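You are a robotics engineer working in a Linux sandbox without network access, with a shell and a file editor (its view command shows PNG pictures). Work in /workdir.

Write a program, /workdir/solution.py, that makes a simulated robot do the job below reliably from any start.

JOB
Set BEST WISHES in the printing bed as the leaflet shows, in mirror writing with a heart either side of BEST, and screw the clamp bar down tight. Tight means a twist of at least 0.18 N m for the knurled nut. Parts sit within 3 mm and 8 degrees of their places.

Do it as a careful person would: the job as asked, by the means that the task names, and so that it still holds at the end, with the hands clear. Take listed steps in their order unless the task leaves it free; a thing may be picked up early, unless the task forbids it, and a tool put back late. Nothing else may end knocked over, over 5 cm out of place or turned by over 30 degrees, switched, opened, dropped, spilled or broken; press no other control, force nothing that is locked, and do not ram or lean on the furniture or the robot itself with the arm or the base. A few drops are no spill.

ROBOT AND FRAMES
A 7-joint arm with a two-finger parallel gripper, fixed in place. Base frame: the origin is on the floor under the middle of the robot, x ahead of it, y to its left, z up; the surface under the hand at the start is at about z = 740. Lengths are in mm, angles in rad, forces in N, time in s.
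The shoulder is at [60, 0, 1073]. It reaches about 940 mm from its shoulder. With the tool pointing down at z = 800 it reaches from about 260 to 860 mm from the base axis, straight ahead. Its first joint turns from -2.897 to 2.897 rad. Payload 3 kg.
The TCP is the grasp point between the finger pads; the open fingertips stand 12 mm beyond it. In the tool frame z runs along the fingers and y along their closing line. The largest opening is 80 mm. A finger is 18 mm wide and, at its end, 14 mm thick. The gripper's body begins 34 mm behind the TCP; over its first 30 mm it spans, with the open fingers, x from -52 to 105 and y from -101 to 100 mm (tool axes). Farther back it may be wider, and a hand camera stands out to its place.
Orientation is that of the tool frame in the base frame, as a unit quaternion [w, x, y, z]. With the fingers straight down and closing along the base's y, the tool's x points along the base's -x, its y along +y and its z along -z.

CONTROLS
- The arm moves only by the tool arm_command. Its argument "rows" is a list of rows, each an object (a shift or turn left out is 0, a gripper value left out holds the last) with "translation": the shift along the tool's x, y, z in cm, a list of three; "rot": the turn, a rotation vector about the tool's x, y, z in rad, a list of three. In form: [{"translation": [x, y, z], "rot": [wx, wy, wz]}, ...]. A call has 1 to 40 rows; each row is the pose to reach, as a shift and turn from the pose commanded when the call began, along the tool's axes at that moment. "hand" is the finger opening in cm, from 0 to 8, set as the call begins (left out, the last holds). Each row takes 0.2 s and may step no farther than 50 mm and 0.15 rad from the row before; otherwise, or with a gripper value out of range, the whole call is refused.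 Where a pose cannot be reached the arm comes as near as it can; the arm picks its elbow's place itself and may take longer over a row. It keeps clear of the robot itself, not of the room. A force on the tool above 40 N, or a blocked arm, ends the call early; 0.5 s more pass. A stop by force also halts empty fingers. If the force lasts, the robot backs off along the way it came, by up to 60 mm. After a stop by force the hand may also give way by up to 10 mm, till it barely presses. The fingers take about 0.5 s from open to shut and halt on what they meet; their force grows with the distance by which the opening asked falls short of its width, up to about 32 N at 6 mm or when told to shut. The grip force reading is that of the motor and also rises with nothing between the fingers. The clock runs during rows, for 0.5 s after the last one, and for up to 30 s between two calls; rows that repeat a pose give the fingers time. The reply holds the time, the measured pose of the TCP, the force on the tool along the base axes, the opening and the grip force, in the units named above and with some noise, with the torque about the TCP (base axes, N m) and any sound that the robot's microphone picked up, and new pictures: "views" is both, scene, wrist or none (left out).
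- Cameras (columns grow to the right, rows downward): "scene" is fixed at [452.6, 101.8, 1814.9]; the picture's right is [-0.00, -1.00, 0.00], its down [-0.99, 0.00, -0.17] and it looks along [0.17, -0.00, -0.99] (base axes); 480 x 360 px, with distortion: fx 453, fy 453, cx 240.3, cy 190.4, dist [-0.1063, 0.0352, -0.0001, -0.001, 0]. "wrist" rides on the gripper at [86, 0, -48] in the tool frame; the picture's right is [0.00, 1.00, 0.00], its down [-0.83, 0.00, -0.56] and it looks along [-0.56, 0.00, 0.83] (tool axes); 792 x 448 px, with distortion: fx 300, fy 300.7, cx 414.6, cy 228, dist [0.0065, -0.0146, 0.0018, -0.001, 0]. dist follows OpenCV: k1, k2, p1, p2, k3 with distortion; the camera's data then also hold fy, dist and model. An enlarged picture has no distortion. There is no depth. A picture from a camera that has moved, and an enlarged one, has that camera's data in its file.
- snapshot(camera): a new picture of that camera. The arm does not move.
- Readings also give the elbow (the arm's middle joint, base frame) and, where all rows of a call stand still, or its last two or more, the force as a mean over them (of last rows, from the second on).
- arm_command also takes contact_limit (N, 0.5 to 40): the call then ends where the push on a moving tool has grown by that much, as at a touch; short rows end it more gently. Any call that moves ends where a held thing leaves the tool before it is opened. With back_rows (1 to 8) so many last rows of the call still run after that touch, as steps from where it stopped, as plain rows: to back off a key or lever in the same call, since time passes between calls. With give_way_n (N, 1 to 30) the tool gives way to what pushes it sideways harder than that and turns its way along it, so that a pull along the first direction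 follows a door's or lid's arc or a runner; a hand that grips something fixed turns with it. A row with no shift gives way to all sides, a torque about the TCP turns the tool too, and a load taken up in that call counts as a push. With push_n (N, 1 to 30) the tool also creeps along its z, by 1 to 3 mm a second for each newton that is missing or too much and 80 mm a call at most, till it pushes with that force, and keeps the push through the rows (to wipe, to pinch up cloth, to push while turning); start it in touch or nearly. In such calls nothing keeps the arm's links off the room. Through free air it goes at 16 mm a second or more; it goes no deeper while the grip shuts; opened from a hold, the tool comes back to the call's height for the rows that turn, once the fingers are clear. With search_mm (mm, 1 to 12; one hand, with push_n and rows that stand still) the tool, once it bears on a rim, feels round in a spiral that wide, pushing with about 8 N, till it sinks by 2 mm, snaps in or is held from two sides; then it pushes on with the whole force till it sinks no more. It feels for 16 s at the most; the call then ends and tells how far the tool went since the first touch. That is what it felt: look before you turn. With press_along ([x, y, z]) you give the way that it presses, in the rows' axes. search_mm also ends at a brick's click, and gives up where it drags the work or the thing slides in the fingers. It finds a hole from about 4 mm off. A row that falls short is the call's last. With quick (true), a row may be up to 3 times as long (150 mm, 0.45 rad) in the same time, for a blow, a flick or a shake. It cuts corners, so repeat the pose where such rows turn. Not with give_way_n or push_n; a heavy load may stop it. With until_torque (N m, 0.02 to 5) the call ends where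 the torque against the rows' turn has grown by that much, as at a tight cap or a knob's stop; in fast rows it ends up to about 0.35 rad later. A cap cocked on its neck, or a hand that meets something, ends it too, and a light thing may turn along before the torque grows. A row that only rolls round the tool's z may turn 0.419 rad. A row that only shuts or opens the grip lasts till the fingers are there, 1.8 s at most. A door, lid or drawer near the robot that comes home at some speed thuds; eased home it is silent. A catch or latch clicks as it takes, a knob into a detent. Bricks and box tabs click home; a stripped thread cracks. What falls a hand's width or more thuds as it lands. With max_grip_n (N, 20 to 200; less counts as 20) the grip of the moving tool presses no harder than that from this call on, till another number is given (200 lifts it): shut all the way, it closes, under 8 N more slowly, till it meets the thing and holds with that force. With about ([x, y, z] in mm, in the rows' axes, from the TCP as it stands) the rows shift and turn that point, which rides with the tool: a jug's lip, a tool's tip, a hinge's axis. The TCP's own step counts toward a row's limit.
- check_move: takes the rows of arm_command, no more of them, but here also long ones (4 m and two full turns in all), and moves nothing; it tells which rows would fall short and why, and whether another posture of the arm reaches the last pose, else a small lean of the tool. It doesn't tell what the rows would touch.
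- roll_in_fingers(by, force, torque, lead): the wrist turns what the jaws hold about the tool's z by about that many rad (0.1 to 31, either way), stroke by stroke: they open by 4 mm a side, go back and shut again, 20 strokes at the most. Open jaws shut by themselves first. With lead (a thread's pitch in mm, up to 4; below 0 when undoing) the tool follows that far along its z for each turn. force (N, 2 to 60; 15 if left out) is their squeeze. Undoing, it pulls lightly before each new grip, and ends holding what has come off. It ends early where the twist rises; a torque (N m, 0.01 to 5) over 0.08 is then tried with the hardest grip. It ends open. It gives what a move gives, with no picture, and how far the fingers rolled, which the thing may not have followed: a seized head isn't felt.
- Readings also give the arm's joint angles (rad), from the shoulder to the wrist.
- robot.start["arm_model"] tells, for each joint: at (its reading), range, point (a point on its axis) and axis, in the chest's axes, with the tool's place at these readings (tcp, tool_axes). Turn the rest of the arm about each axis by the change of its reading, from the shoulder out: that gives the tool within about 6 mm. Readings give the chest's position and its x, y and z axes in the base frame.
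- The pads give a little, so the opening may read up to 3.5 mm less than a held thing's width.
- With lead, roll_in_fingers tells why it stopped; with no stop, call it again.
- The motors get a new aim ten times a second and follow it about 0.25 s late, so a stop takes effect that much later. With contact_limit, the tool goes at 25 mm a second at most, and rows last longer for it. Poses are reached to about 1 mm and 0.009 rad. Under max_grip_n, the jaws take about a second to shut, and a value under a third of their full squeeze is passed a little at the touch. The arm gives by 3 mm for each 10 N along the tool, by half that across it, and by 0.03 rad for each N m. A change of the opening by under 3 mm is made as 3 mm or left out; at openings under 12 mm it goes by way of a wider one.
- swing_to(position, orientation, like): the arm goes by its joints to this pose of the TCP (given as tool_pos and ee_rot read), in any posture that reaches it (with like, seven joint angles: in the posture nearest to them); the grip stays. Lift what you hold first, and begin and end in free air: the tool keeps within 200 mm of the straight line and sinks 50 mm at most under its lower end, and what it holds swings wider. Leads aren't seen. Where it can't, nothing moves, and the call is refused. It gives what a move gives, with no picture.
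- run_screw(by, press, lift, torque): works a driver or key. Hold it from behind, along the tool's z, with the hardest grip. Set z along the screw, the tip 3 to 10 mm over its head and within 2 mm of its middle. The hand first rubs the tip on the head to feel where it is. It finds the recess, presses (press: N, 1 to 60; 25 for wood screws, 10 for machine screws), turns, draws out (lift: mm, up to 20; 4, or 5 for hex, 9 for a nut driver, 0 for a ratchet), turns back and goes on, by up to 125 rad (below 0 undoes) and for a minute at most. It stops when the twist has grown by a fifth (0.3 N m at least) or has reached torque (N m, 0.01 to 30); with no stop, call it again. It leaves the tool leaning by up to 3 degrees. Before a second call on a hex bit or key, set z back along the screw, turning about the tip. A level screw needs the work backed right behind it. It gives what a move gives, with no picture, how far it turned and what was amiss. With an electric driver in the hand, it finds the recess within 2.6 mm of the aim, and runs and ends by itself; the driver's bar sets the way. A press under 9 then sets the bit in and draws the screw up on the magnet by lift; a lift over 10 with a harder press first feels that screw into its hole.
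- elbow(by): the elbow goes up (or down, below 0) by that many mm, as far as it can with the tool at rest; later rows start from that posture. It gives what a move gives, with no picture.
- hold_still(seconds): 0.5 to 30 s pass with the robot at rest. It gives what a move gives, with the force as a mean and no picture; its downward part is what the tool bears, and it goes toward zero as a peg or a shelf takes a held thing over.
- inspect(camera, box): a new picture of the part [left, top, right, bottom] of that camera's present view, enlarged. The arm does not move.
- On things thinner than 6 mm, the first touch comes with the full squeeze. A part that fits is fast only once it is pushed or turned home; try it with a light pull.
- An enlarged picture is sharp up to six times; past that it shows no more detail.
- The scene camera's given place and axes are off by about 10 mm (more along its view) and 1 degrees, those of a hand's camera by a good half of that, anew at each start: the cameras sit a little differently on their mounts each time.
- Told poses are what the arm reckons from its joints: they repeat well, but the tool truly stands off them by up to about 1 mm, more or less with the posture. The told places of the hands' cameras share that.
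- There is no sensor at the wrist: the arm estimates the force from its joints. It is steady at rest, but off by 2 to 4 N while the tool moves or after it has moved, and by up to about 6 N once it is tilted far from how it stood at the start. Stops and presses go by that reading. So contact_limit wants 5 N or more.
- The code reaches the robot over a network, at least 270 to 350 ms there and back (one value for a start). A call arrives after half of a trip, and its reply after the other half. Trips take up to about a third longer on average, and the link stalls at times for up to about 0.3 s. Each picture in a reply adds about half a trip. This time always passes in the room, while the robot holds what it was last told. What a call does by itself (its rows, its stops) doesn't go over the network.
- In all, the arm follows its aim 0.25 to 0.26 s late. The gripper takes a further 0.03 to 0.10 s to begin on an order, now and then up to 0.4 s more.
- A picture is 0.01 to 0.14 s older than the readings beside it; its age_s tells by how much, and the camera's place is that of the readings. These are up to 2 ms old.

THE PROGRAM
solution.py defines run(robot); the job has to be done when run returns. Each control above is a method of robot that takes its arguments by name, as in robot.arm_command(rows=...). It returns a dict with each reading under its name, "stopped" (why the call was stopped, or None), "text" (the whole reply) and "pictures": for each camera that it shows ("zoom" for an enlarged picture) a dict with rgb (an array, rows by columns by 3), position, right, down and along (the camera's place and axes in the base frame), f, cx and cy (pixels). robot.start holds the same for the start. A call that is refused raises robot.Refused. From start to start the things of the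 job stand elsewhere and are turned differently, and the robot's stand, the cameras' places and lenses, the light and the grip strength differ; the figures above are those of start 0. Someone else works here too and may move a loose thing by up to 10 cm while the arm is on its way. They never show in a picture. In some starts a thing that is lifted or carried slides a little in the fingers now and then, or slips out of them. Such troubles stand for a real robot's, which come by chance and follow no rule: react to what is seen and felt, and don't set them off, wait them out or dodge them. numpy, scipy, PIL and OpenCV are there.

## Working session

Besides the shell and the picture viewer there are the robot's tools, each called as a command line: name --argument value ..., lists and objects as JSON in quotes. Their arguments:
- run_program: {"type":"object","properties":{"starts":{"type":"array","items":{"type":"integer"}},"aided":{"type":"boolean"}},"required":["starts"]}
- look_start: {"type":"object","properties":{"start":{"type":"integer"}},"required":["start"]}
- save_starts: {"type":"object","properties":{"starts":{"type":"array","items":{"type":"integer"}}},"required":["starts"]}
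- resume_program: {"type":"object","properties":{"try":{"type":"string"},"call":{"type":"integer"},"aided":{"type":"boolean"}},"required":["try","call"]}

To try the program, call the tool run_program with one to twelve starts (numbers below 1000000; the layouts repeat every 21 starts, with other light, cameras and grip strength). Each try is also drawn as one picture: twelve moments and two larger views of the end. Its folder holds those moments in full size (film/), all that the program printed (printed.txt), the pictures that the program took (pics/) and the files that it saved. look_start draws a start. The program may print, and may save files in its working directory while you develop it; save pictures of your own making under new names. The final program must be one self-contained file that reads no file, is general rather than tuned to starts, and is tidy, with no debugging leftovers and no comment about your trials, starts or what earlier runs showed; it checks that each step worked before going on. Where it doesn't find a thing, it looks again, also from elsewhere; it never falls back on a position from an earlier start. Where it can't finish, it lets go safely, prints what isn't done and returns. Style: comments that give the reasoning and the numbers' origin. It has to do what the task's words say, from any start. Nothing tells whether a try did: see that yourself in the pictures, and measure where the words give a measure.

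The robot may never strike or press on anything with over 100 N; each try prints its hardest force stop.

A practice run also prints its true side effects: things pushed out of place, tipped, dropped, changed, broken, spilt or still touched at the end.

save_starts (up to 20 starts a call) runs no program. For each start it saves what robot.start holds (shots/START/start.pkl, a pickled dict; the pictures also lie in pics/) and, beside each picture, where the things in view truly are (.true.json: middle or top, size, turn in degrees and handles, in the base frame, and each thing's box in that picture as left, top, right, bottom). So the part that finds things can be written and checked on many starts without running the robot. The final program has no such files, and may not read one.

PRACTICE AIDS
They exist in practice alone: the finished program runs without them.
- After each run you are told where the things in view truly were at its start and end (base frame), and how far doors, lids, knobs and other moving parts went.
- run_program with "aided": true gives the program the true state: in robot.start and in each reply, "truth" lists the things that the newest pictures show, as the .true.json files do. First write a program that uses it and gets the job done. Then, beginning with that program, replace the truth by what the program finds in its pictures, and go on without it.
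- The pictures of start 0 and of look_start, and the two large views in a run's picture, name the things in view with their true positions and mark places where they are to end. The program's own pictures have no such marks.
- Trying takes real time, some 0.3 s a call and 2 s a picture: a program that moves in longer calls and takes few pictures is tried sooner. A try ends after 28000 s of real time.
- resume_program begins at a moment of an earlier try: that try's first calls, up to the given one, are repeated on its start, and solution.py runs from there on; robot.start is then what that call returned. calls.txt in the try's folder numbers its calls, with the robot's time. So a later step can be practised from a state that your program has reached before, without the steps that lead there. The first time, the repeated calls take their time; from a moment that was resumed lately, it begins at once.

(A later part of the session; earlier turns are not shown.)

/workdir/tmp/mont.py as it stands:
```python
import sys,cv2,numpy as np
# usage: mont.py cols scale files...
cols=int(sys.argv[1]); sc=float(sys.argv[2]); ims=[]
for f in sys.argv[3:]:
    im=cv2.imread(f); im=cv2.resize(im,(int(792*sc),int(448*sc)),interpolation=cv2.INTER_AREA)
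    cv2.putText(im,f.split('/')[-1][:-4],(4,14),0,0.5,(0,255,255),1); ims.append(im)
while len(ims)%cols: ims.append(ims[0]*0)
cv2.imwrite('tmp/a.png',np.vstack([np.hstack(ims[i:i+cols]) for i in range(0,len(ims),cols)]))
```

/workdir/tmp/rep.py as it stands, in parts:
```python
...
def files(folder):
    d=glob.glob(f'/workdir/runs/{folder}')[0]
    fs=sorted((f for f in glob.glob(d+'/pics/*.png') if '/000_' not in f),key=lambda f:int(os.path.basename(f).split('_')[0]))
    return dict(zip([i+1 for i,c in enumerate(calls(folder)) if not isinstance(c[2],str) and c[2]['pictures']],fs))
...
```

run_program --starts '[6,9,10,11,12,13]'

```text
start 6: the program ran to its end; ended at 1211 s after 514 calls; force stops 0; side effects: none; picture: runs/026_start6/film.png
truly, at the start (base frame, mm): printing bed middle [715.0, 150.0, 763.0], turned -90.0 degrees; heart block middle [692.0, -66.0, 764.0], turned 92.0 degrees; letter b block middle [630.0, 475.0, 764.0], turned -110.0 degrees; letter e block middle [632.0, 199.0, 764.0], turned -39.0 degrees; letter s block middle [578.0, 192.0, 764.0], turned -114.0 degrees; letter t block middle [840.0, -87.0, 756.0], turned -179.0 degrees; heart block middle [741.0, 309.0, 764.0], turned -9.0 degrees; letter w block middle [432.0, 177.0, 756.0], turned -49.0 degrees; letter i block middle [798.0, 452.0, 764.0], turned -113.0 degrees; letter s block middle [763.0, -56.0, 764.0], turned -165.0 degrees; letter h block middle [754.0, -166.0, 764.0], turned -50.0 degrees; letter e block middle [797.0, 194.0, 764.0], turned 137.0 degrees; letter s block middle [541.0, 293.0, 764.0], turned -16.0 degrees; clamp bar middle [515.0, 79.0, 756.0], turned 27.0 degrees; knurled nut middle [625.0, 533.0, 755.0], turned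 0.0 degrees; knurled nut middle [711.0, -182.0, 755.0], turned -177.0 degrees
truly, at the end (base frame, mm): printing bed middle [715.0, 149.0, 763.0], turned -90.0 degrees; heart block middle [746.0, 101.0, 772.0], turned -90.0 degrees; letter b block middle [747.0, 120.0, 772.0], turned -90.0 degrees; letter e block middle [748.0, 139.0, 772.0], turned -91.0 degrees; letter s block middle [748.0, 158.0, 772.0], turned -90.0 degrees; letter t block middle [748.0, 178.0, 772.0], turned -90.0 degrees; heart block middle [748.0, 197.0, 772.0], turned -90.0 degrees; letter w block middle [682.0, 101.0, 772.0], turned -90.0 degrees; letter i block middle [683.0, 120.0, 772.0], turned -90.0 degrees; letter s block middle [682.0, 198.0, 772.0], turned -90.0 degrees; letter h block middle [682.0, 159.0, 772.0], turned 89.0 degrees; letter e block middle [682.0, 179.0, 772.0], turned -90.0 degrees; letter s block middle [682.0, 139.0, 772.0], turned -90.0 degrees; clamp bar middle [715.0, 150.0, 774.0], turned 90.0 degrees; knurled nut middle [715.0, 238.0, 778.0], turned -136.0 degrees; knurled nut middle [714.0, 60.0, 777.0], turned 24.0 degrees
Setback: the heart isn't where it was
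The type is set and the clamp bar is screwed down.
cpu 83 calls 514

start 9: the program ran to its end; ended at 81 s after 48 calls; force stops 0; side effects: none; picture: runs/026_start9/film.png
truly, at the start (base frame, mm): printing bed middle [704.0, 198.0, 763.0], turned -89.0 degrees; heart block middle [707.0, 47.0, 764.0], turned -159.0 degrees; letter b block middle [670.0, 462.0, 764.0], turned 131.0 degrees; letter e block middle [746.0, 354.0, 764.0], turned 39.0 degrees; letter s block middle [598.0, -117.0, 764.0], turned 40.0 degrees; letter t block middle [800.0, -154.0, 764.0], turned 14.0 degrees; heart block middle [786.0, 164.0, 764.0], turned 22.0 degrees; letter w block middle [504.0, 304.0, 764.0], turned 167.0 degrees; letter i block middle [614.0, 595.0, 764.0], turned -39.0 degrees; letter s block middle [793.0, 73.0, 764.0], turned -154.0 degrees; letter h block middle [692.0, -216.0, 764.0], turned 21.0 degrees; letter e block middle [624.0, 407.0, 764.0], turned -1.0 degrees; letter s block middle [521.0, 401.0, 764.0], turned -28.0 degrees; clamp bar middle [528.0, 199.0, 756.0], turned -15.0 degrees; knurled nut middle [779.0, 491.0, 755.0], turned -20.0 degrees; knurled nut middle [683.0, -172.0, 755.0], turned 73.0 degrees
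truly, at the end (base frame, mm): printing bed middle [704.0, 198.0, 763.0], turned -89.0 degrees; heart block middle [707.0, 47.0, 764.0], turned -159.0 degrees; letter b block middle [670.0, 462.0, 764.0], turned 131.0 degrees; letter e block middle [746.0, 354.0, 764.0], turned 39.0 degrees; letter s block middle [598.0, -117.0, 764.0], turned 40.0 degrees; letter t block middle [800.0, -154.0, 764.0], turned 14.0 degrees; heart block middle [786.0, 164.0, 764.0], turned 22.0 degrees; letter w block middle [504.0, 304.0, 764.0], turned 167.0 degrees; letter i block middle [614.0, 595.0, 764.0], turned -39.0 degrees; letter s block middle [793.0, 73.0, 764.0], turned -154.0 degrees; letter h block middle [692.0, -216.0, 764.0], turned 21.0 degrees; letter e block middle [624.0, 407.0, 764.0], turned -1.0 degrees; letter s block middle [521.0, 401.0, 764.0], turned -28.0 degrees; clamp bar middle [528.0, 199.0, 756.0], turned -15.0 degrees; knurled nut middle [779.0, 491.0, 755.0], turned -20.0 degrees; knurled nut middle [683.0, -172.0, 755.0], turned 73.0 degrees
Setback: the printing bed is nowhere to be seen
Setback: the printing bed is nowhere to be seen
Setback: the printing bed is nowhere to be seen
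Setback: the printing bed is nowhere to be seen
Setback: the printing bed is nowhere to be seen
Setback: the printing bed is nowhere to be seen
Setback: the printing bed is nowhere to be seen
Setback: the printing bed is nowhere to be seen
Not done: heart, B, E, S, T, heart, W, I, S, H, E, S, bar, nut, nut
cpu 4 calls 48

start 10: the program ran to its end; ended at 1227 s after 557 calls; force stops 0; side effects: none; picture: runs/026_start10/film.png
truly, at the start (base frame, mm): printing bed middle [711.0, 145.0, 763.0], turned -112.0 degrees; heart block middle [793.0, -27.0, 764.0], turned 33.0 degrees; letter b block middle [731.0, 454.0, 764.0], turned -84.0 degrees; letter e block middle [758.0, 300.0, 764.0], turned -122.0 degrees; letter s block middle [534.0, 7.0, 764.0], turned -125.0 degrees; letter t block middle [765.0, -200.0, 764.0], turned -19.0 degrees; heart block middle [635.0, 290.0, 764.0], turned -87.0 degrees; letter w block middle [474.0, -5.0, 759.0], turned -102.0 degrees; letter i block middle [673.0, 340.0, 764.0], turned 62.0 degrees; letter s block middle [696.0, -57.0, 764.0], turned 177.0 degrees; letter h block middle [613.0, -173.0, 764.0], turned 61.0 degrees; letter e block middle [675.0, 294.0, 764.0], turned 12.0 degrees; letter s block middle [476.0, 120.0, 756.0], turned 175.0 degrees; clamp bar middle [495.0, 325.0, 756.0], turned -76.0 degrees; knurled nut middle [738.0, 497.0, 755.0], turned -86.0 degrees; knurled nut middle [819.0, -197.0, 755.0], turned -115.0 degrees
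truly, at the end (base frame, mm): printing bed middle [711.0, 144.0, 763.0], turned -112.0 degrees; heart block middle [759.0, 178.0, 772.0], turned -112.0 degrees; letter b block middle [730.0, 105.0, 772.0], turned -112.0 degrees; letter e block middle [692.0, 183.0, 772.0], turned -112.0 degrees; letter s block middle [676.0, 147.0, 772.0], turned -112.0 degrees; letter t block middle [751.0, 159.0, 772.0], turned -112.0 degrees; heart block middle [722.0, 87.0, 772.0], turned -112.0 degrees; letter w block middle [663.0, 111.0, 772.0], turned -112.0 degrees; letter i block middle [670.0, 129.0, 772.0], turned 68.0 degrees; letter s block middle [699.0, 202.0, 772.0], turned -112.0 degrees; letter h block middle [684.0, 166.0, 772.0], turned 68.0 degrees; letter e block middle [738.0, 123.0, 772.0], turned -112.0 degrees; letter s block middle [745.0, 141.0, 772.0], turned -111.0 degrees; clamp bar middle [711.0, 145.0, 774.0], turned -112.0 degrees; knurled nut middle [677.0, 62.0, 777.0], turned 107.0 degrees; knurled nut middle [744.0, 227.0, 778.0], turned 2.0 degrees
Setback: the nut has left the fingers
Setback: the nut has left the fingers
Setback: the nut isn't between the fingers
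The type is set and the clamp bar is screwed down.
cpu 83 calls 557

start 11: the program ran to its end; ended at 1426 s after 655 calls; force stops 0; side effects: none; picture: runs/026_start11/film.png
truly, at the start (base frame, mm): printing bed middle [762.0, 201.0, 763.0], turned 93.0 degrees; heart block middle [827.0, -63.0, 764.0], turned -177.0 degrees; letter b block middle [805.0, 449.0, 764.0], turned 4.0 degrees; letter e block middle [815.0, 357.0, 764.0], turned -148.0 degrees; letter s block middle [577.0, -29.0, 764.0], turned -42.0 degrees; letter t block middle [714.0, -256.0, 764.0], turned -40.0 degrees; heart block middle [659.0, 341.0, 764.0], turned 155.0 degrees; letter w block middle [515.0, 6.0, 756.0], turned -8.0 degrees; letter i block middle [741.0, 423.0, 764.0], turned 164.0 degrees; letter s block middle [745.0, 2.0, 764.0], turned -60.0 degrees; letter h block middle [765.0, -146.0, 764.0], turned -80.0 degrees; letter e block middle [738.0, 353.0, 764.0], turned -72.0 degrees; letter s block middle [579.0, 422.0, 764.0], turned -27.0 degrees; clamp bar middle [527.0, 170.0, 756.0], turned -24.0 degrees; knurled nut middle [690.0, 548.0, 755.0], turned 91.0 degrees; knurled nut middle [770.0, -225.0, 755.0], turned -23.0 degrees
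truly, at the end (base frame, mm): printing bed middle [761.0, 200.0, 763.0], turned 93.0 degrees; heart block middle [791.0, 250.0, 772.0], turned -87.0 degrees; letter b block middle [795.0, 173.0, 772.0], turned -87.0 degrees; letter e block middle [727.0, 228.0, 772.0], turned -86.0 degrees; letter s block middle [729.0, 189.0, 772.0], turned -87.0 degrees; letter t block middle [792.0, 231.0, 772.0], turned -87.0 degrees; heart block middle [796.0, 153.0, 772.0], turned -87.0 degrees; letter w block middle [732.0, 150.0, 772.0], turned -87.0 degrees; letter i block middle [731.0, 169.0, 772.0], turned 93.0 degrees; letter s block middle [726.0, 247.0, 772.0], turned -87.0 degrees; letter h block middle [728.0, 208.0, 772.0], turned -87.0 degrees; letter e block middle [794.0, 192.0, 772.0], turned -87.0 degrees; letter s block middle [793.0, 212.0, 772.0], turned -87.0 degrees; clamp bar middle [762.0, 201.0, 774.0], turned -87.0 degrees; knurled nut middle [756.0, 289.0, 778.0], turned -113.0 degrees; knurled nut middle [766.0, 111.0, 777.0], turned 163.0 degrees
Setback: the heart isn't where it was
Setback: the heart has left the fingers
Setback: the heart isn't where it was
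Setback: the bar has left the fingers
Setback: the nut has left the fingers
The type is set and the clamp bar is screwed down.
cpu 107 calls 655

start 12: the program ran to its end; ended at 1126 s after 473 calls; force stops 0; side effects: none; picture: runs/026_start12/film.png
truly, at the start (base frame, mm): printing bed middle [802.0, 136.0, 763.0], turned 89.0 degrees; heart block middle [768.0, -9.0, 764.0], turned -11.0 degrees; letter b block middle [683.0, 384.0, 764.0], turned 158.0 degrees; letter e block middle [746.0, 318.0, 764.0], turned 81.0 degrees; letter s block middle [646.0, -165.0, 764.0], turned 173.0 degrees; letter t block middle [822.0, -188.0, 764.0], turned 75.0 degrees; heart block middle [658.0, 258.0, 764.0], turned 109.0 degrees; letter w block middle [508.0, -127.0, 748.0], turned 96.0 degrees; letter i block middle [779.0, 486.0, 764.0], turned 48.0 degrees; letter s block middle [722.0, 22.0, 764.0], turned -18.0 degrees; letter h block middle [813.0, -285.0, 764.0], turned 78.0 degrees; letter e block middle [683.0, 111.0, 764.0], turned -3.0 degrees; letter s block middle [582.0, 445.0, 764.0], turned -104.0 degrees; clamp bar middle [558.0, 88.0, 756.0], turned -99.0 degrees; knurled nut middle [690.0, 441.0, 755.0], turned -26.0 degrees; knurled nut middle [684.0, -179.0, 755.0], turned 100.0 degrees
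truly, at the end (base frame, mm): printing bed middle [774.0, 159.0, 763.0], turned 89.0 degrees; heart block middle [807.0, 207.0, 772.0], turned -91.0 degrees; letter b block middle [805.0, 129.0, 772.0], turned -91.0 degrees; letter e block middle [742.0, 189.0, 772.0], turned -91.0 degrees; letter s block middle [807.0, 169.0, 772.0], turned -91.0 degrees; letter t block middle [807.0, 187.0, 772.0], turned -91.0 degrees; heart block middle [805.0, 110.0, 772.0], turned -91.0 degrees; letter w block middle [741.0, 111.0, 772.0], turned -91.0 degrees; letter i block middle [741.0, 130.0, 772.0], turned 89.0 degrees; letter s block middle [741.0, 150.0, 772.0], turned -91.0 degrees; letter h block middle [741.0, 170.0, 772.0], turned 89.0 degrees; letter e block middle [806.0, 148.0, 772.0], turned -91.0 degrees; letter s block middle [743.0, 208.0, 772.0], turned -91.0 degrees; clamp bar middle [774.0, 160.0, 774.0], turned -91.0 degrees; knurled nut middle [775.0, 248.0, 778.0], turned -164.0 degrees; knurled nut middle [772.0, 70.0, 777.0], turned -79.0 degrees
The type is set and the clamp bar is screwed down.
cpu 73 calls 473

start 13: the program ran to its end; ended at 1317 s after 586 calls; force stops 0; side effects: none; picture: runs/026_start13/film.png
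truly, at the start (base frame, mm): printing bed middle [715.0, 116.0, 763.0], turned -91.0 degrees; heart block middle [778.0, -107.0, 764.0], turned 51.0 degrees; letter b block middle [631.0, 512.0, 764.0], turned -30.0 degrees; letter e block middle [637.0, 295.0, 764.0], turned -158.0 degrees; letter s block middle [460.0, -171.0, 748.0], turned 102.0 degrees; letter t block middle [711.0, -216.0, 764.0], turned -148.0 degrees; heart block middle [697.0, 264.0, 764.0], turned -177.0 degrees; letter w block middle [580.0, -149.0, 764.0], turned 22.0 degrees; letter i block middle [749.0, 422.0, 764.0], turned 106.0 degrees; letter s block middle [740.0, -33.0, 764.0], turned 22.0 degrees; letter h block middle [752.0, -241.0, 764.0], turned -104.0 degrees; letter e block middle [768.0, 289.0, 764.0], turned -51.0 degrees; letter s block middle [510.0, 294.0, 764.0], turned -86.0 degrees; clamp bar middle [484.0, 121.0, 756.0], turned 135.0 degrees; knurled nut middle [698.0, 356.0, 755.0], turned 80.0 degrees; knurled nut middle [791.0, -176.0, 755.0], turned -94.0 degrees
truly, at the end (base frame, mm): printing bed middle [715.0, 116.0, 763.0], turned -91.0 degrees; heart block middle [748.0, 164.0, 772.0], turned -91.0 degrees; letter b block middle [746.0, 86.0, 772.0], turned -91.0 degrees; letter e block middle [746.0, 105.0, 772.0], turned -91.0 degrees; letter s block middle [506.0, -165.0, 756.0], turned 179.0 degrees; letter t block middle [747.0, 144.0, 772.0], turned -89.0 degrees; heart block middle [745.0, 67.0, 772.0], turned -91.0 degrees; letter w block middle [681.0, 68.0, 772.0], turned -91.0 degrees; letter i block middle [681.0, 87.0, 772.0], turned -91.0 degrees; letter s block middle [681.0, 107.0, 772.0], turned -91.0 degrees; letter h block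 middle [683.0, 126.0, 772.0], turned -91.0 degrees; letter e block middle [683.0, 145.0, 772.0], turned -91.0 degrees; letter s block middle [747.0, 125.0, 772.0], turned -91.0 degrees; clamp bar middle [484.0, 121.0, 756.0], turned 135.0 degrees; knurled nut middle [698.0, 356.0, 755.0], turned 80.0 degrees; knurled nut middle [791.0, -176.0, 755.0], turned -94.0 degrees
Setback: the fingers shut to a gap of 0.0 mm
Setback: the S isn't where it was
Setback: the S isn't where it was
Setback: the S isn't where it was
Setback: the S isn't where it was
Setback: the S isn't where it was
Setback: the S isn't where it was
Setback: the S isn't where it was
Not done: S, bar, nut, nut
cpu 184 calls 586
```

```bash
cd /workdir; head -20 runs/026_start9/log.txt; ls runs/026_start9/pics | head; grep -n -B12 -A22 "gap of 0.0" runs/026_start13/log.txt | cut -c1-200
```

```text
## call 6 Setback: the printing bed is nowhere to be seen
## call 12 Setback: the printing bed is nowhere to be seen
## call 18 Setback: the printing bed is nowhere to be seen
## call 24 Setback: the printing bed is nowhere to be seen
## call 30 Setback: the printing bed is nowhere to be seen
## call 36 Setback: the printing bed is nowhere to be seen
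## call 42 Setback: the printing bed is nowhere to be seen
   elbow -0.65 -> -0.65 2 None
## call 48 Setback: the printing bed is nowhere to be seen
## call 48 Not done: heart, B, E, S, T, heart, W, I, S, H, E, S, bar, nut, nut
## call 48 cpu 4 calls 48
000_scene.json
000_scene.png
000_wrist.json
000_wrist.png
002_zoom.json
002_zoom.png
005_zoom.json
005_zoom.png
007_zoom.json
007_zoom.png
106-   home H 0.75 [-0.1 -0.6  0.1] [2.6 8.1 0.1] 
107-move E [768.1 290.  763. ] w18/27 [ 0.   0.  28.5] lean 0>0 seat t=499
108-   hover E 0.62 [-0.5  0.2  0. ] 1.9 deg [ 0.9  5.8 10.2]
109-   clasp 17.2 [-0.2  0.3  0.3]
110-   load 0.68 [-0.3  0.1 -0.7] 0.2 | 0.69 [-0.1  0.1 -1. ] -0.3 | 17.2 
111-   bed 0.65 [ 0.2  0.  -0. ] -0.0 deg 
112-   lowered miss [-0.3  0.   0.3] short 0.4 [-3.3, 2.3, 3.5]
113-   bed 0.68 [-0.3  0.2  0. ] 0.1 deg 
114-   home E 0.68 [ 0.4 -0.2  0.7] [ 1.7  9.6 19.4] 
115-move S [ 460.9 -170.4  748. ] w18/27 [-11.1   0.   30. ] lean 37>36 stop t=527
116-   hover None 0.63 [-0.5 -0.4 -0. ] 0.7 deg [0. 0. 0.]
117-   clasp 0.0 [ 0.3  0.4 -0.2]
118:## call 245 Setback: the fingers shut to a gap of 0.0 mm
119-   bed 0.71 [ 0.3 -0.3 -0.1] -0.0 deg 
120-   stud 0.17 [712.8  27.2 771.4]
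121-   stud 0.22 [716.5 205.3 770.8]
122-bar 0.65 [483.9 121.8 756.5] [0.1 0.1 1. ]
123-  examine [468.2 -74.9 763. ] 1 []
124-   lying 0.62 ('S', array([454.8, -72.4, 748.1]), array([-1., -0.,  0.]))
125-found bed(715,116) bar(484,122) R(631,-73) nut(792,-176) nut(699,357) N(781,363) O(698,-133) S(455,-72) strangers []
126-move S [454.8 -72.4 748.1] w18/27 [-13.5   0.   25.1] lean 15>59 stop t=617
127-   hover S 0.73 [ 0.6  0.5 -0.1] 0.0 deg [1.1 5.7 0.7]
128-   clasp 17.2 [0.5 0.3 0.3]
129-   load 0.57 [-0.3  0.1 -0.6] 0.4 | 0.67 [3.1 0.  7.6] 16.7 | 17.2 SLID
130-move S [ 516.3 -169.   763. ] w18/27 [ 0.   0.  28.5] lean 0>0 seat t=655
131-   hover None -0.08 [-1.6  2.1  0. ] 3.5 deg [10.8 13.7  0. ]
132-## call 294 Setback: the S isn't where it was
133-   bed 0.71 [ 0.   0.1 -0. ] 0.0 deg 
134-   stud 0.16 [712.9  27.2 771.2]
135-   stud 0.21 [716.5 205.3 770.8]
136-bar 0.66 [484.1 121.6 756.9] [0.1 0.  1. ]
137-  examine [ 489.4 -152.3  763. ] 1 []
138-   lying 0.62 ('S', array([ 505.3, -162.1,  756.2]), array([-1.,  0.,  0.]))
139-found bed(715,116) bar(484,122) R(630,-71) nut(791,-175) nut(699,358) N(781,365) O(699,-134) S(505,-162) strangers []
140-move S [ 505.3 -162.1  756.2] w18/27 [-13.5   0.   25.1] lean 15>59 stop t=731
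```

```bash
cd /workdir && cat src/e_world.py; cat tmp/rep.py
```

```text
# ---------------------------------------------------------------------------
# What is known of the table, and recognising things on it.
# ---------------------------------------------------------------------------

def ratios(colours):
    """Logs of green over red and of green over blue."""
    logs = np.log(colours)
    return logs[..., 1] - logs[..., 0], logs[..., 1] - logs[..., 2]


def green(over_red, over_blue):
    """The mat's colour in any light: its logs are 0.30 to 0.46 and 0.13 to 0.28."""
    return (over_red > 0.18) & (over_blue > 0.07)


def blobs(mask, least):
    """The masks of the patches that are at least so many cells wide, the largest first."""
    solid = cv2.morphologyEx(mask.astype(np.uint8), cv2.MORPH_OPEN, np.ones((least, least)))
    _, labels, stats, _ = cv2.connectedComponentsWithStats(solid)
    return [labels == k + 1 for k in np.argsort(-stats[1:, cv2.CC_STAT_AREA])]


def colour_map(views, cells, test):
    """Which cells of a level grid pass a test of their colour in any of the views."""
    passed = np.zeros(cells.shape[:2], bool)
    for view in views:
        shown = view.shows(cells.reshape(-1, 3)).reshape(passed.shape)
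        passed |= shown & test(*ratios(view.pick(view.project(cells))))
    return passed


def level_grid(xs, ys, height):
    return grid(xs, ys, [height]).reshape(len(xs), len(ys), 3)


def rectangle(points):
    """Frame (x along its length, y away from the robot) and sides of the box round points."""
    middle, sides, angle = cv2.minAreaRect(points[:, :2].astype(np.float32))
    angle = math.radians(angle if sides[0] > sides[1] else angle + 90)
    frame = upright([*middle, points[0, 2]], angle)
    return (frame if frame[:2, 1] @ middle > 0 else frame @ HALF_TURN), sorted(sides)[::-1]


def find_mat(views, step=5):
    """The largest green patch within reach, on a grid of that step: its frame and sides, or None."""
    cells = level_grid(np.arange(-300, 1200, step), np.arange(-1100, 1100, step), MAT_TOP)
    patches = blobs(colour_map(views, cells, green), 15 // step)
    return rectangle(cells[patches[0]]) if patches and patches[0].sum() * step ** 2 > 150 ** 2 else None


def all_attitudes(shape):
    """Rotations about 15 degrees apart, without those that a shape's symmetry repeats."""
    heights = np.linspace(1, -1, 170)
    poles = [turn(Z * 2.39996 * k) @ turn(Y * math.acos(h)) for k, h in enumerate(heights)]
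    spins = [0] if shape is NUT else np.arange(12) * math.pi / 12
    return [pole @ turn(Z * spin) for pole in poles for spin in spins]


def centred(shape, middle, axes):
    return pose(middle - axes @ shape.middle, axes)


def distinct(found, count):
    """The first poses of a search that differ in more than their spin by half a turn."""
    kept = []
    for _, frame in found:
        if all(min(apart(frame, other)[1], apart(frame @ HALF_TURN, other)[1]) > 0.35
               for other in kept):
            kept.append(frame)
            if len(kept) == count:
                break
    return kept


def judge(views, shape, frame, trust=0.0):
    """How well the pictures show that shape at that pose, and the part it would be. A block is
    named if no other glyph comes near, and turned round if its glyph agrees better that way by
    more than the share trust."""
    score = support(views, shape, frame)
    if shape is not BLOCK:
        return score, Part(next(name for name in SHAPES if SHAPES[name] is shape), frame)
    errors, (top, sides) = misprint(views, frame)
    best, second = np.argsort(errors.min(axis=1))[:2]
    error = errors[best].min()
    read = (top > 60 or sides > 90) and errors[second].min() > 1.25 * error + 0.004
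    turned = errors[best, 0] > (1 + trust) * errors[best, 1] + trust / 100
    part = Part(list(GLYPHS)[best] if read else None, frame @ HALF_TURN if turned else frame)
    part.dbg = score, error, errors[second].min(), errors[best].max() - error, top, sides  #DEV
    return score - 3 * error, part


class World:
    """The mat, the leaflet, the loose parts and, as outlines, whatever else lies about."""

    def __init__(self, mat=None):
        self.mat, self.parts, self.cloth, self.strangers = mat, [], [], []

    @property
    def leaflet(self):
        return self.mat @ LEAFLET_ON_MAT

    @property
    def seated(self):
        return [part for part in self.parts if part.seat]

    def named(self, name):
        return [part for part in self.parts if part.name == name and not part.seat]

    def small_ones(self):
        """The middles of the blocks and nuts."""
        return [part.middle for part in self.parts if part.shape in (BLOCK, NUT)]

    def floor(self, points, margin=0.0):
        """Height of the mat or the table under points; margin widens the mat."""
        inside = (abs(carry(inverse(self.mat), points)[..., :2]) < MAT_HALF + margin).all(axis=-1)
        return np.where(inside, MAT_TOP, MAT_TOP - MAT_THICK)

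    def levels(self, place):
        """The heights on which something may stand near a place: the floor, and what lies flat on it."""
        heights = [self.floor(place)]
        for part, (shape, half, top) in itertools.product(self.parts, LEDGES):
            if part.shape is shape and (abs(carry(inverse(part.frame), place)[:2]) < np.add(half, 10)).all():
                heights.append(part.frame[2, 3] + top)
        return heights

    def has_room(self, part):
        """Whether a part at its pose keeps out of the floor and the other parts, to within 4 mm."""
        points = carry(part.frame, np.vstack([part.shape.wire, part.shape.middle]))
        rooms = [solid.distance(carry(inverse(frame), points)).min() for solid, frame in self.covers(part)]
        return min(*rooms, (points[:, 2] - self.floor(points, margin=-5)).min()) > -4

    def covers(self, *but):
        return [(LEAFLET, self.leaflet)] + [(p.solid, p.frame) for p in self.parts if p not in but]

    def obstacles(self, *but):
        """Points on everything that stands on the table. The cloth counts as 40 mm high, and a
        thing that wasn't recognised as a cube that would hold a block."""
        points = [carry(part.frame, part.solid.wire) for part in self.parts if part not in but]
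        points += [place + grid(*[(-18, -6, 6, 18)] * 3) for place in self.strangers]
        points += [patch[::3] + Z * 27 for patch in self.cloth]
        return np.vstack([carry(self.mat, MAT.wire[MAT.wire[:, 2] > -1]), *points])

    def from_walls(self, points):
        """How far the points keep from the leaflet, and from the wall that it leans on, less the
        3 mm by which their place may be off."""
        points = carry(inverse(self.leaflet), points)
        return min(LEAFLET.distance(points).min(), LEAFLET_DEEP - points[:, 1].max()) - 3

    def shift(self, part, frame):
        """Notes a part's new pose; what sits in the bed goes along with it."""
        if part.shape is BED:
            for rider in self.seated:
                rider.frame = frame @ inverse(part.frame) @ rider.frame
        part.frame = frame

    # --- finding the large things ---

    def map_cloth(self, views):
        """The folded shirt beside the mat: green or teal patches off the mat."""
        cells = carry(self.mat, level_grid(np.arange(-750, 750, 5), np.arange(-420, 330, 5), 5))
        teal = colour_map(views, cells, lambda red, blue: (red > 0.08) & (blue > -0.2))
        off = self.floor(cells, margin=15) < MAT_TOP
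        self.cloth = [cells[patch] for patch in blobs(teal & off, 3) if patch.sum() > 60]

    def find_bed(self, view):
        """The bed anywhere on or beside the mat, with its y away from the robot."""
        view, found = view.but([(LEAFLET, self.leaflet)]), []
        for x in (-330, -110, 110, 330):
            frames = [self.mat @ upright((x, -40, 0), a) for a in span(-1.55, 1.55, 0.07)]
            found += search(view, BED, frames, 170, 2.5, -Z)[:1]
        return max(found, key=lambda entry: entry[0])

    def find_bar(self, views):
        """Where the largest blue patch lies, and along which way; or None."""
        cells = carry(self.mat, level_grid(np.arange(-650, 650, 4), np.arange(-480, 330, 4), 3))
        views = [view.but([(LEAFLET, self.leaflet)]) for view in views]
        patches = blobs(colour_map(views, cells, lambda red, blue: (red > 0.25) & (blue < -0.25)), 3)
        return rectangle(cells[patches[0]])[0] if patches and patches[0].sum() > 150 else None

    # --- finding the small things ---

    def beyond_known(self, view):
        """The view without the edges of known things. Of the flat ones only the edges are left
        out, as something may lie on them. Edges amid green are shadows on the mat."""
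        mask = np.zeros(view.image.shape[:2], np.uint8)

        def fill(points):
            if (carry(inverse(view.camera), points)[:, 2] > 5).all():
                hull = cv2.convexHull(view.project(points).astype(np.int32))
                cv2.fillConvexPoly(mask, hull, 1)

        over_red, over_blue = ratios(view.blurred(0))
        wood = cv2.dilate(np.uint8(over_blue - over_red > 0.3), np.ones((13, 13)))
        for shape, frame in [(MAT, self.mat)] + self.covers():
            if shape in (MAT, BED, BAR):    # the bed is grey: where wood shows, a block hides it
                for column, row in visible_edges(view, shape, frame, 1.0)[1].astype(int):
                    mask[row, column] |= shape is not BED or not wood[row, column]
            elif shape is LEAFLET:
                fill(carry(frame, (shape.corners[:, None] + grid((-4, 4), (-4, 4), [0])).reshape(-1, 3)))
            else:
                fill(carry(frame, shape.corners))
        for patch in self.cloth:
            rim = patch[cv2.convexHull(patch[:, :2].astype(np.float32), returnPoints=False)[:, 0]]
            fill((rim[:, None] + grid((-15, 15), (-15, 15), (-13, 25))).reshape(-1, 3))
        coarse = view.rays()[::4, ::4]
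        far = view.eye + 3 * (coarse.reshape(-1, 3) - view.eye)
        hand = ~view.shows(far, border=-9).reshape(coarse.shape[:2])
        mask |= cv2.dilate(cv2.resize(hand.astype(np.uint8), mask.shape[::-1]), np.ones((15, 15)))
        width = int(4 * view.scale(view.on_level(np.array(mask.shape[::-1]) / 2, MAT_TOP))) | 1
        bare = cv2.erode(green(over_red, over_blue).astype(np.uint8), np.ones((7, 7)))
        view = view.but(self.covers())
        view.heeded = np.float32(1 - (cv2.dilate(mask, np.ones((width, width))) | bare))
        return view

    def unexplained(self, view):
        """Places where the view shows something unknown, on the table round the mat."""
        places = spots(self.beyond_known(view), MAT_TOP + 15)
        x, y, _ = carry(inverse(self.mat), places).T
        return places[(abs(x) < 600) & (y > -380) & (y < 300)]

    def refit(self, views, shape, frame, reach):
        """The fit near a pose. One picture tells little of the distance, so a part that lies flat
        on one of the levels within the errors of a fit is held to that, and any other to about
        the height and the tilt that it had."""
        up = np.round(frame[2, :3])
        tilt = np.cross(frame[:3, :3] @ up, Z)
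        flat = centred(shape, carry(frame, shape.middle), turn(tilt) @ frame[:3, :3])
        low = flat[2, 3] if up[2] > 0 else carry(flat, shape.corners)[:, 2].min()
        drop = min(low - np.array(self.levels(carry(flat, shape.middle))), key=abs)
        if abs(up).sum() == 1 and np.linalg.norm(tilt) * shape.radius < 2.2 and abs(drop) < 4.5:
            return fit(views, shape, shifted(flat, -drop * Z), reach, loose((9, 9, 0.15), (0.003, 0.003, 0.3)))
        return fit(views, shape, frame, reach, loose((5, 5, 0.7), 0.05))

    def standing_at(self, view, place):
        """The best guess at a block or nut that stands near the place: (score, part)."""
        view, guesses = view.but(self.covers()), []
        kinds = (BLOCK, np.arange(24) * math.pi / 24, 2), (NUT, [0], 1)
        for (shape, angles, count), (ledge, height) in itertools.product(kinds, enumerate(self.levels(place))):
            middle = view.on_level(view.project(place), height + shape.middle[2])
            found = search(view, shape, [centred(shape, middle, turn(Z * a)) for a in angles], 14, 1.0, -Z)
            for frame in distinct(found, count):
                frame[2, 3] = height if ledge else self.floor(frame[:3, 3])
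                guesses.append(judge([view], shape, self.refit([view], shape, frame, 2)))
        return max(guesses, key=lambda guess: guess[0] * self.has_room(guess[1]))

    def lying_at(self, views, place):
        """The best guess at a block or nut near the place, in any attitude: (score, part). Each
        view in turn gives attitudes and a line of sight, the one before it the place on that line."""
        outside = spill([self.beyond_known(view) for view in views], place)
        views, guesses = [view.but(self.covers()) for view in views], []
        for (shape, count), k in itertools.product(((BLOCK, 12), (NUT, 3)), range(len(views))):
            frames = [centred(shape, place, axes) for axes in all_attitudes(shape)]
            for frame in distinct(search(views[k], shape, frames, 20, 1.1), count):
                if len(views) > 1:
                    line = unit(carry(frame, shape.middle) - views[k].eye)
                    frames = [shifted(frame, line * mm) for mm in span(-40, 25, 2.5)]
                    frame = search(views[k - 1], shape, frames, 1, 1.1)[0][1]
                guesses.append(judge(views, shape, fit(views, shape, frame, 4, loose(9, 0.3))))
        part = max(guesses, key=lambda guess: guess[0] - 0.5 * outside(guess[1]) + self.has_room(guess[1]))[1]
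        return judge(views, part.shape, self.refit(views, part.shape, part.frame, 2))
# offline replay of a dev try with the solution.py of that try; hook(job,call) lets me stop at a call
import pickle,sys,os,json,glob,time
import numpy as np, cv2
class Stop(BaseException): pass
def replay(folder,upto,quiet=True):
    """returns (namespace, job, last view) just when call number upto+1 would be made"""
    d=glob.glob(f'/workdir/runs/{folder}')[0]; start,calls=pickle.load(open(d+'/replies.pkl','rb'))
    F=files(folder)
    def fill(r,n):
        for k,p in r['pictures'].items(): p['rgb']=cv2.imread(F[n] if n else f'{d}/pics/000_{k}.png')[:,:,::-1].copy()
        return r
    class R:
        class Refused(Exception): pass
        n=0
        def __getattr__(s,name):
            def call(**kw):
                if s.n>=upto: raise Stop
                nm,k,r=calls[s.n]; s.n+=1
                assert nm==name,(s.n,nm,name)
                if isinstance(r,str): raise s.Refused(r)
                return fill(r,s.n)
            return call
    r=R(); r.start=fill(start,0)
    ns={}; exec(open(d+'/solution.py').read(),ns); job=ns['Job'](r)
    if not quiet: ns['note']=print
    try: job.work()
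    except Stop: pass
    return ns,job
def calls(folder): return pickle.load(open(glob.glob(f'/workdir/runs/{folder}')[0]+'/replies.pkl','rb'))[1]
def files(folder):
    d=glob.glob(f'/workdir/runs/{folder}')[0]
    fs=sorted((f for f in glob.glob(d+'/pics/*.png') if '/000_' not in f),key=lambda f:int(os.path.basename(f).split('_')[0]))
    return dict(zip([i+1 for i,c in enumerate(calls(folder)) if not isinstance(c[2],str) and c[2]['pictures']],fs))
def show(folder,ns,cols=2,sc=.8):
    F=files(folder); ims=[]
    for n in ns:
        im=cv2.resize(cv2.imread(F[n]),None,fx=sc,fy=sc,interpolation=cv2.INTER_AREA); cv2.putText(im,str(n),(4,16),0,.6,(0,255,255),2); ims.append(im)
    h=max(i.shape[0] for i in ims); w=max(i.shape[1] for i in ims)
    ims=[cv2.copyMakeBorder(i,0,h-i.shape[0],0,w-i.shape[1],0) for i in ims]
    while len(ims)%cols: ims.append(ims[0]*0)
    cv2.imwrite('/workdir/tmp/a.png',np.vstack([np.hstack(ims[i:i+cols]) for i in range(0,len(ims),cols)]))
if __name__=='__main__': show(sys.argv[1],list(map(int,sys.argv[4:])),int(sys.argv[2]),float(sys.argv[3]))
```

```bash
cd /workdir && sed -n 140,200p runs/026_start13/log.txt | cut -c1-170; cd tmp; python - <<'E'
import sys; sys.path.insert(0,'.')
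from rep import *
print(list(files('026_start9'))[:6])
F=files('026_start13'); print([n for n in F if 235<n<360])
E
python rep.py 026_start9 2 0.8 2 4 6 8; python mont.py 2 1 ../runs/026_start9/pics/000_scene.png ../runs/026_start9/pics/000_wrist.png; cp a.png b.png;  python rep.py 026_start9 2 0.8 2 4 6 8
```

```text
move S [ 505.3 -162.1  756.2] w18/27 [-13.5   0.   25.1] lean 15>59 stop t=731
   hover S 0.72 [ 0.6 -0.2 -0.2] 0.1 deg [0.9 4.5 0.7]
   clasp 17.2 [-0.   0.6  0.4]
   load 0.54 [-0.1  0.1 -0.2] 0.5 | 0.68 [3.3 0.1 7.9] 16.6 | 17.2 SLID
move S [ 516.3 -169.   763. ] w18/27 [ 0.   0.  28.5] lean 0>0 seat t=765
   hover None -0.06 [-4.6  5.7 -0. ] 6.3 deg [10.  11.3  0. ]
## call 342 Setback: the S isn't where it was
   bed 0.70 [-0.   0.3  0. ] -0.0 deg 
   stud 0.16 [713.   27.2 771. ]
   stud 0.20 [716.9 205.2 770.7]
bar 0.67 [484.  121.6 756.8] [0.1 0.  1. ]
  examine [ 503.8 -154.4  763. ] 1 []
   lying 0.65 ('S', array([ 508.9, -164.7,  756. ]), array([-1.,  0.,  0.]))
found bed(715,116) bar(484,122) R(631,-72) N(781,364) nut(699,356) O(699,-134) nut(792,-176) S(509,-165) strangers []
move S [ 508.9 -164.7  756. ] w18/27 [-13.5   0.   25.1] lean 15>59 stop t=840
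   hover S 0.72 [ 0.3 -0.3 -0. ] 0.1 deg [0.9 5.2 0.6]
   clasp 17.2 [0.1 0.1 0.6]
   load 0.59 [-0.4  0.2 -0.5] 0.5 | 0.66 [2.4 0.  7.8] 16.5 | 17.2 SLID
move S [ 516.3 -169.   763. ] w18/27 [ 0.   0.  28.5] lean 0>0 seat t=875
   hover None -0.04 [-5.7  4.1 -0. ] 179.4 deg [11.8 13.5  7.1]
## call 390 Setback: the S isn't where it was
   bed 0.71 [ 0.1 -0.4  0. ] 0.0 deg 
   stud 0.18 [712.6  27.1 771.2]
   stud 0.20 [716.4 205.2 770.7]
bar 0.64 [484.2 121.5 756.9] [0.1 0.  1. ]
  examine [ 504.7 -155.9  763. ] 1 []
   lying 0.63 ('S', array([ 512.6, -165.8,  756.2]), array([-1.,  0.,  0.]))
found bed(715,116) bar(484,121) R(631,-72) nut(792,-175) nut(699,357) N(781,363) O(698,-133) S(513,-166) strangers []
move S [ 512.6 -165.8  756.2] w18/27 [-13.5   0.   25.1] lean 15>59 stop t=950
   hover S 0.73 [ 0.  -0.2 -0.2] 0.2 deg [0.9 4.5 0.6]
   clasp 17.2 [-0.   0.   0.2]
   load 0.58 [-0.4  0.1 -0.3] 0.6 | 0.71 [0.8 0.1 9. ] 16.5 | 17.2 SLID
move S [ 516.3 -169.   763. ] w18/27 [ 0.   0.  28.5] lean 0>0 seat t=983
   hover None -0.00 [-7.5  2.4 -0. ] 15.3 deg [7.9 9.5 0. ]
## call 439 Setback: the S isn't where it was
   bed 0.72 [-0.2  0.4  0. ] 0.0 deg 
   stud 0.16 [713.   27.2 771.1]
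   stud 0.21 [716.7 205.4 771.1]
bar 0.66 [484.  121.6 756.8] [0.1 0.  1. ]
  examine [ 495.1 -153.   763. ] 1 []
   lying 0.62 ('S', array([ 509.4, -164.1,  756.2]), array([-1.,  0.,  0.]))
found bed(715,116) bar(484,122) R(630,-71) nut(791,-175) nut(699,358) N(781,365) O(699,-134) S(509,-164) strangers []
move S [ 509.4 -164.1  756.2] w18/27 [-13.5   0.   25.1] lean 15>59 stop t=1058
   hover S 0.72 [ 0.4 -0.4 -0.2] 0.2 deg [0.9 4.  0.6]
   clasp 17.2 [0.4 0.2 0.1]
   load 0.59 [-0.2  0.1 -0.2] 0.5 | 0.68 [2.9 0.  8.1] 16.8 | 17.2 SLID
move S [ 516.3 -169.   763. ] w18/27 [ 0.   0.  28.5] lean 0>0 seat t=1093
   hover None -0.05 [-6.6  5.5  0. ] 177.6 deg [12.7 14.5  7.3]
## call 487 Setback: the S isn't where it was
   bed 0.72 [-0.  -0.1 -0. ] 0.0 deg 
   stud 0.15 [713.   27.3 771.3]
   stud 0.20 [716.7 205.3 770.8]
bar 0.67 [484.2 121.4 757. ] [0.1 0.  1. ]
  examine [ 504.3 -158.8  763. ] 1 []
   lying 0.61 ('S', array([ 511.6, -164.6,  756.2]), array([-1.,  0.,  0.]))
found bed(715,116) bar(484,121) R(631,-72) N(781,364) nut(699,356) O(699,-134) nut(791,-176) S(512,-165) strangers []
move S [ 511.6 -164.6  756.2] w18/27 [-13.5   0.   25.1] lean 15>59 stop t=1167
   hover S 0.72 [ 0.4 -0.4 -0.2] 0.2 deg [0.8 4.3 0.7]
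   clasp 17.2 [-0.1  0.1  0.3]
   load 0.54 [-0.2  0.1 -0.2] 0.5 | 0.68 [3.1 0.1 7.9] 16.6 | 17.2 SLID
move S [ 516.3 -169.   763. ] w18/27 [ 0.   0.  28.5] lean 0>0 seat t=1200
[2, 4, 6, 8, 10, 12]
[239, 242, 249, 251, 254, 256, 258, 260, 262, 264, 266, 268, 270, 272, 274, 276, 278, 280, 282, 288, 289, 294, 298, 300, 302, 304, 306, 308, 310, 312, 314, 316, 318, 320, 322, 324, 326, 328, 330, 336, 337, 342, 346, 348, 350, 352, 354, 356, 358]
```

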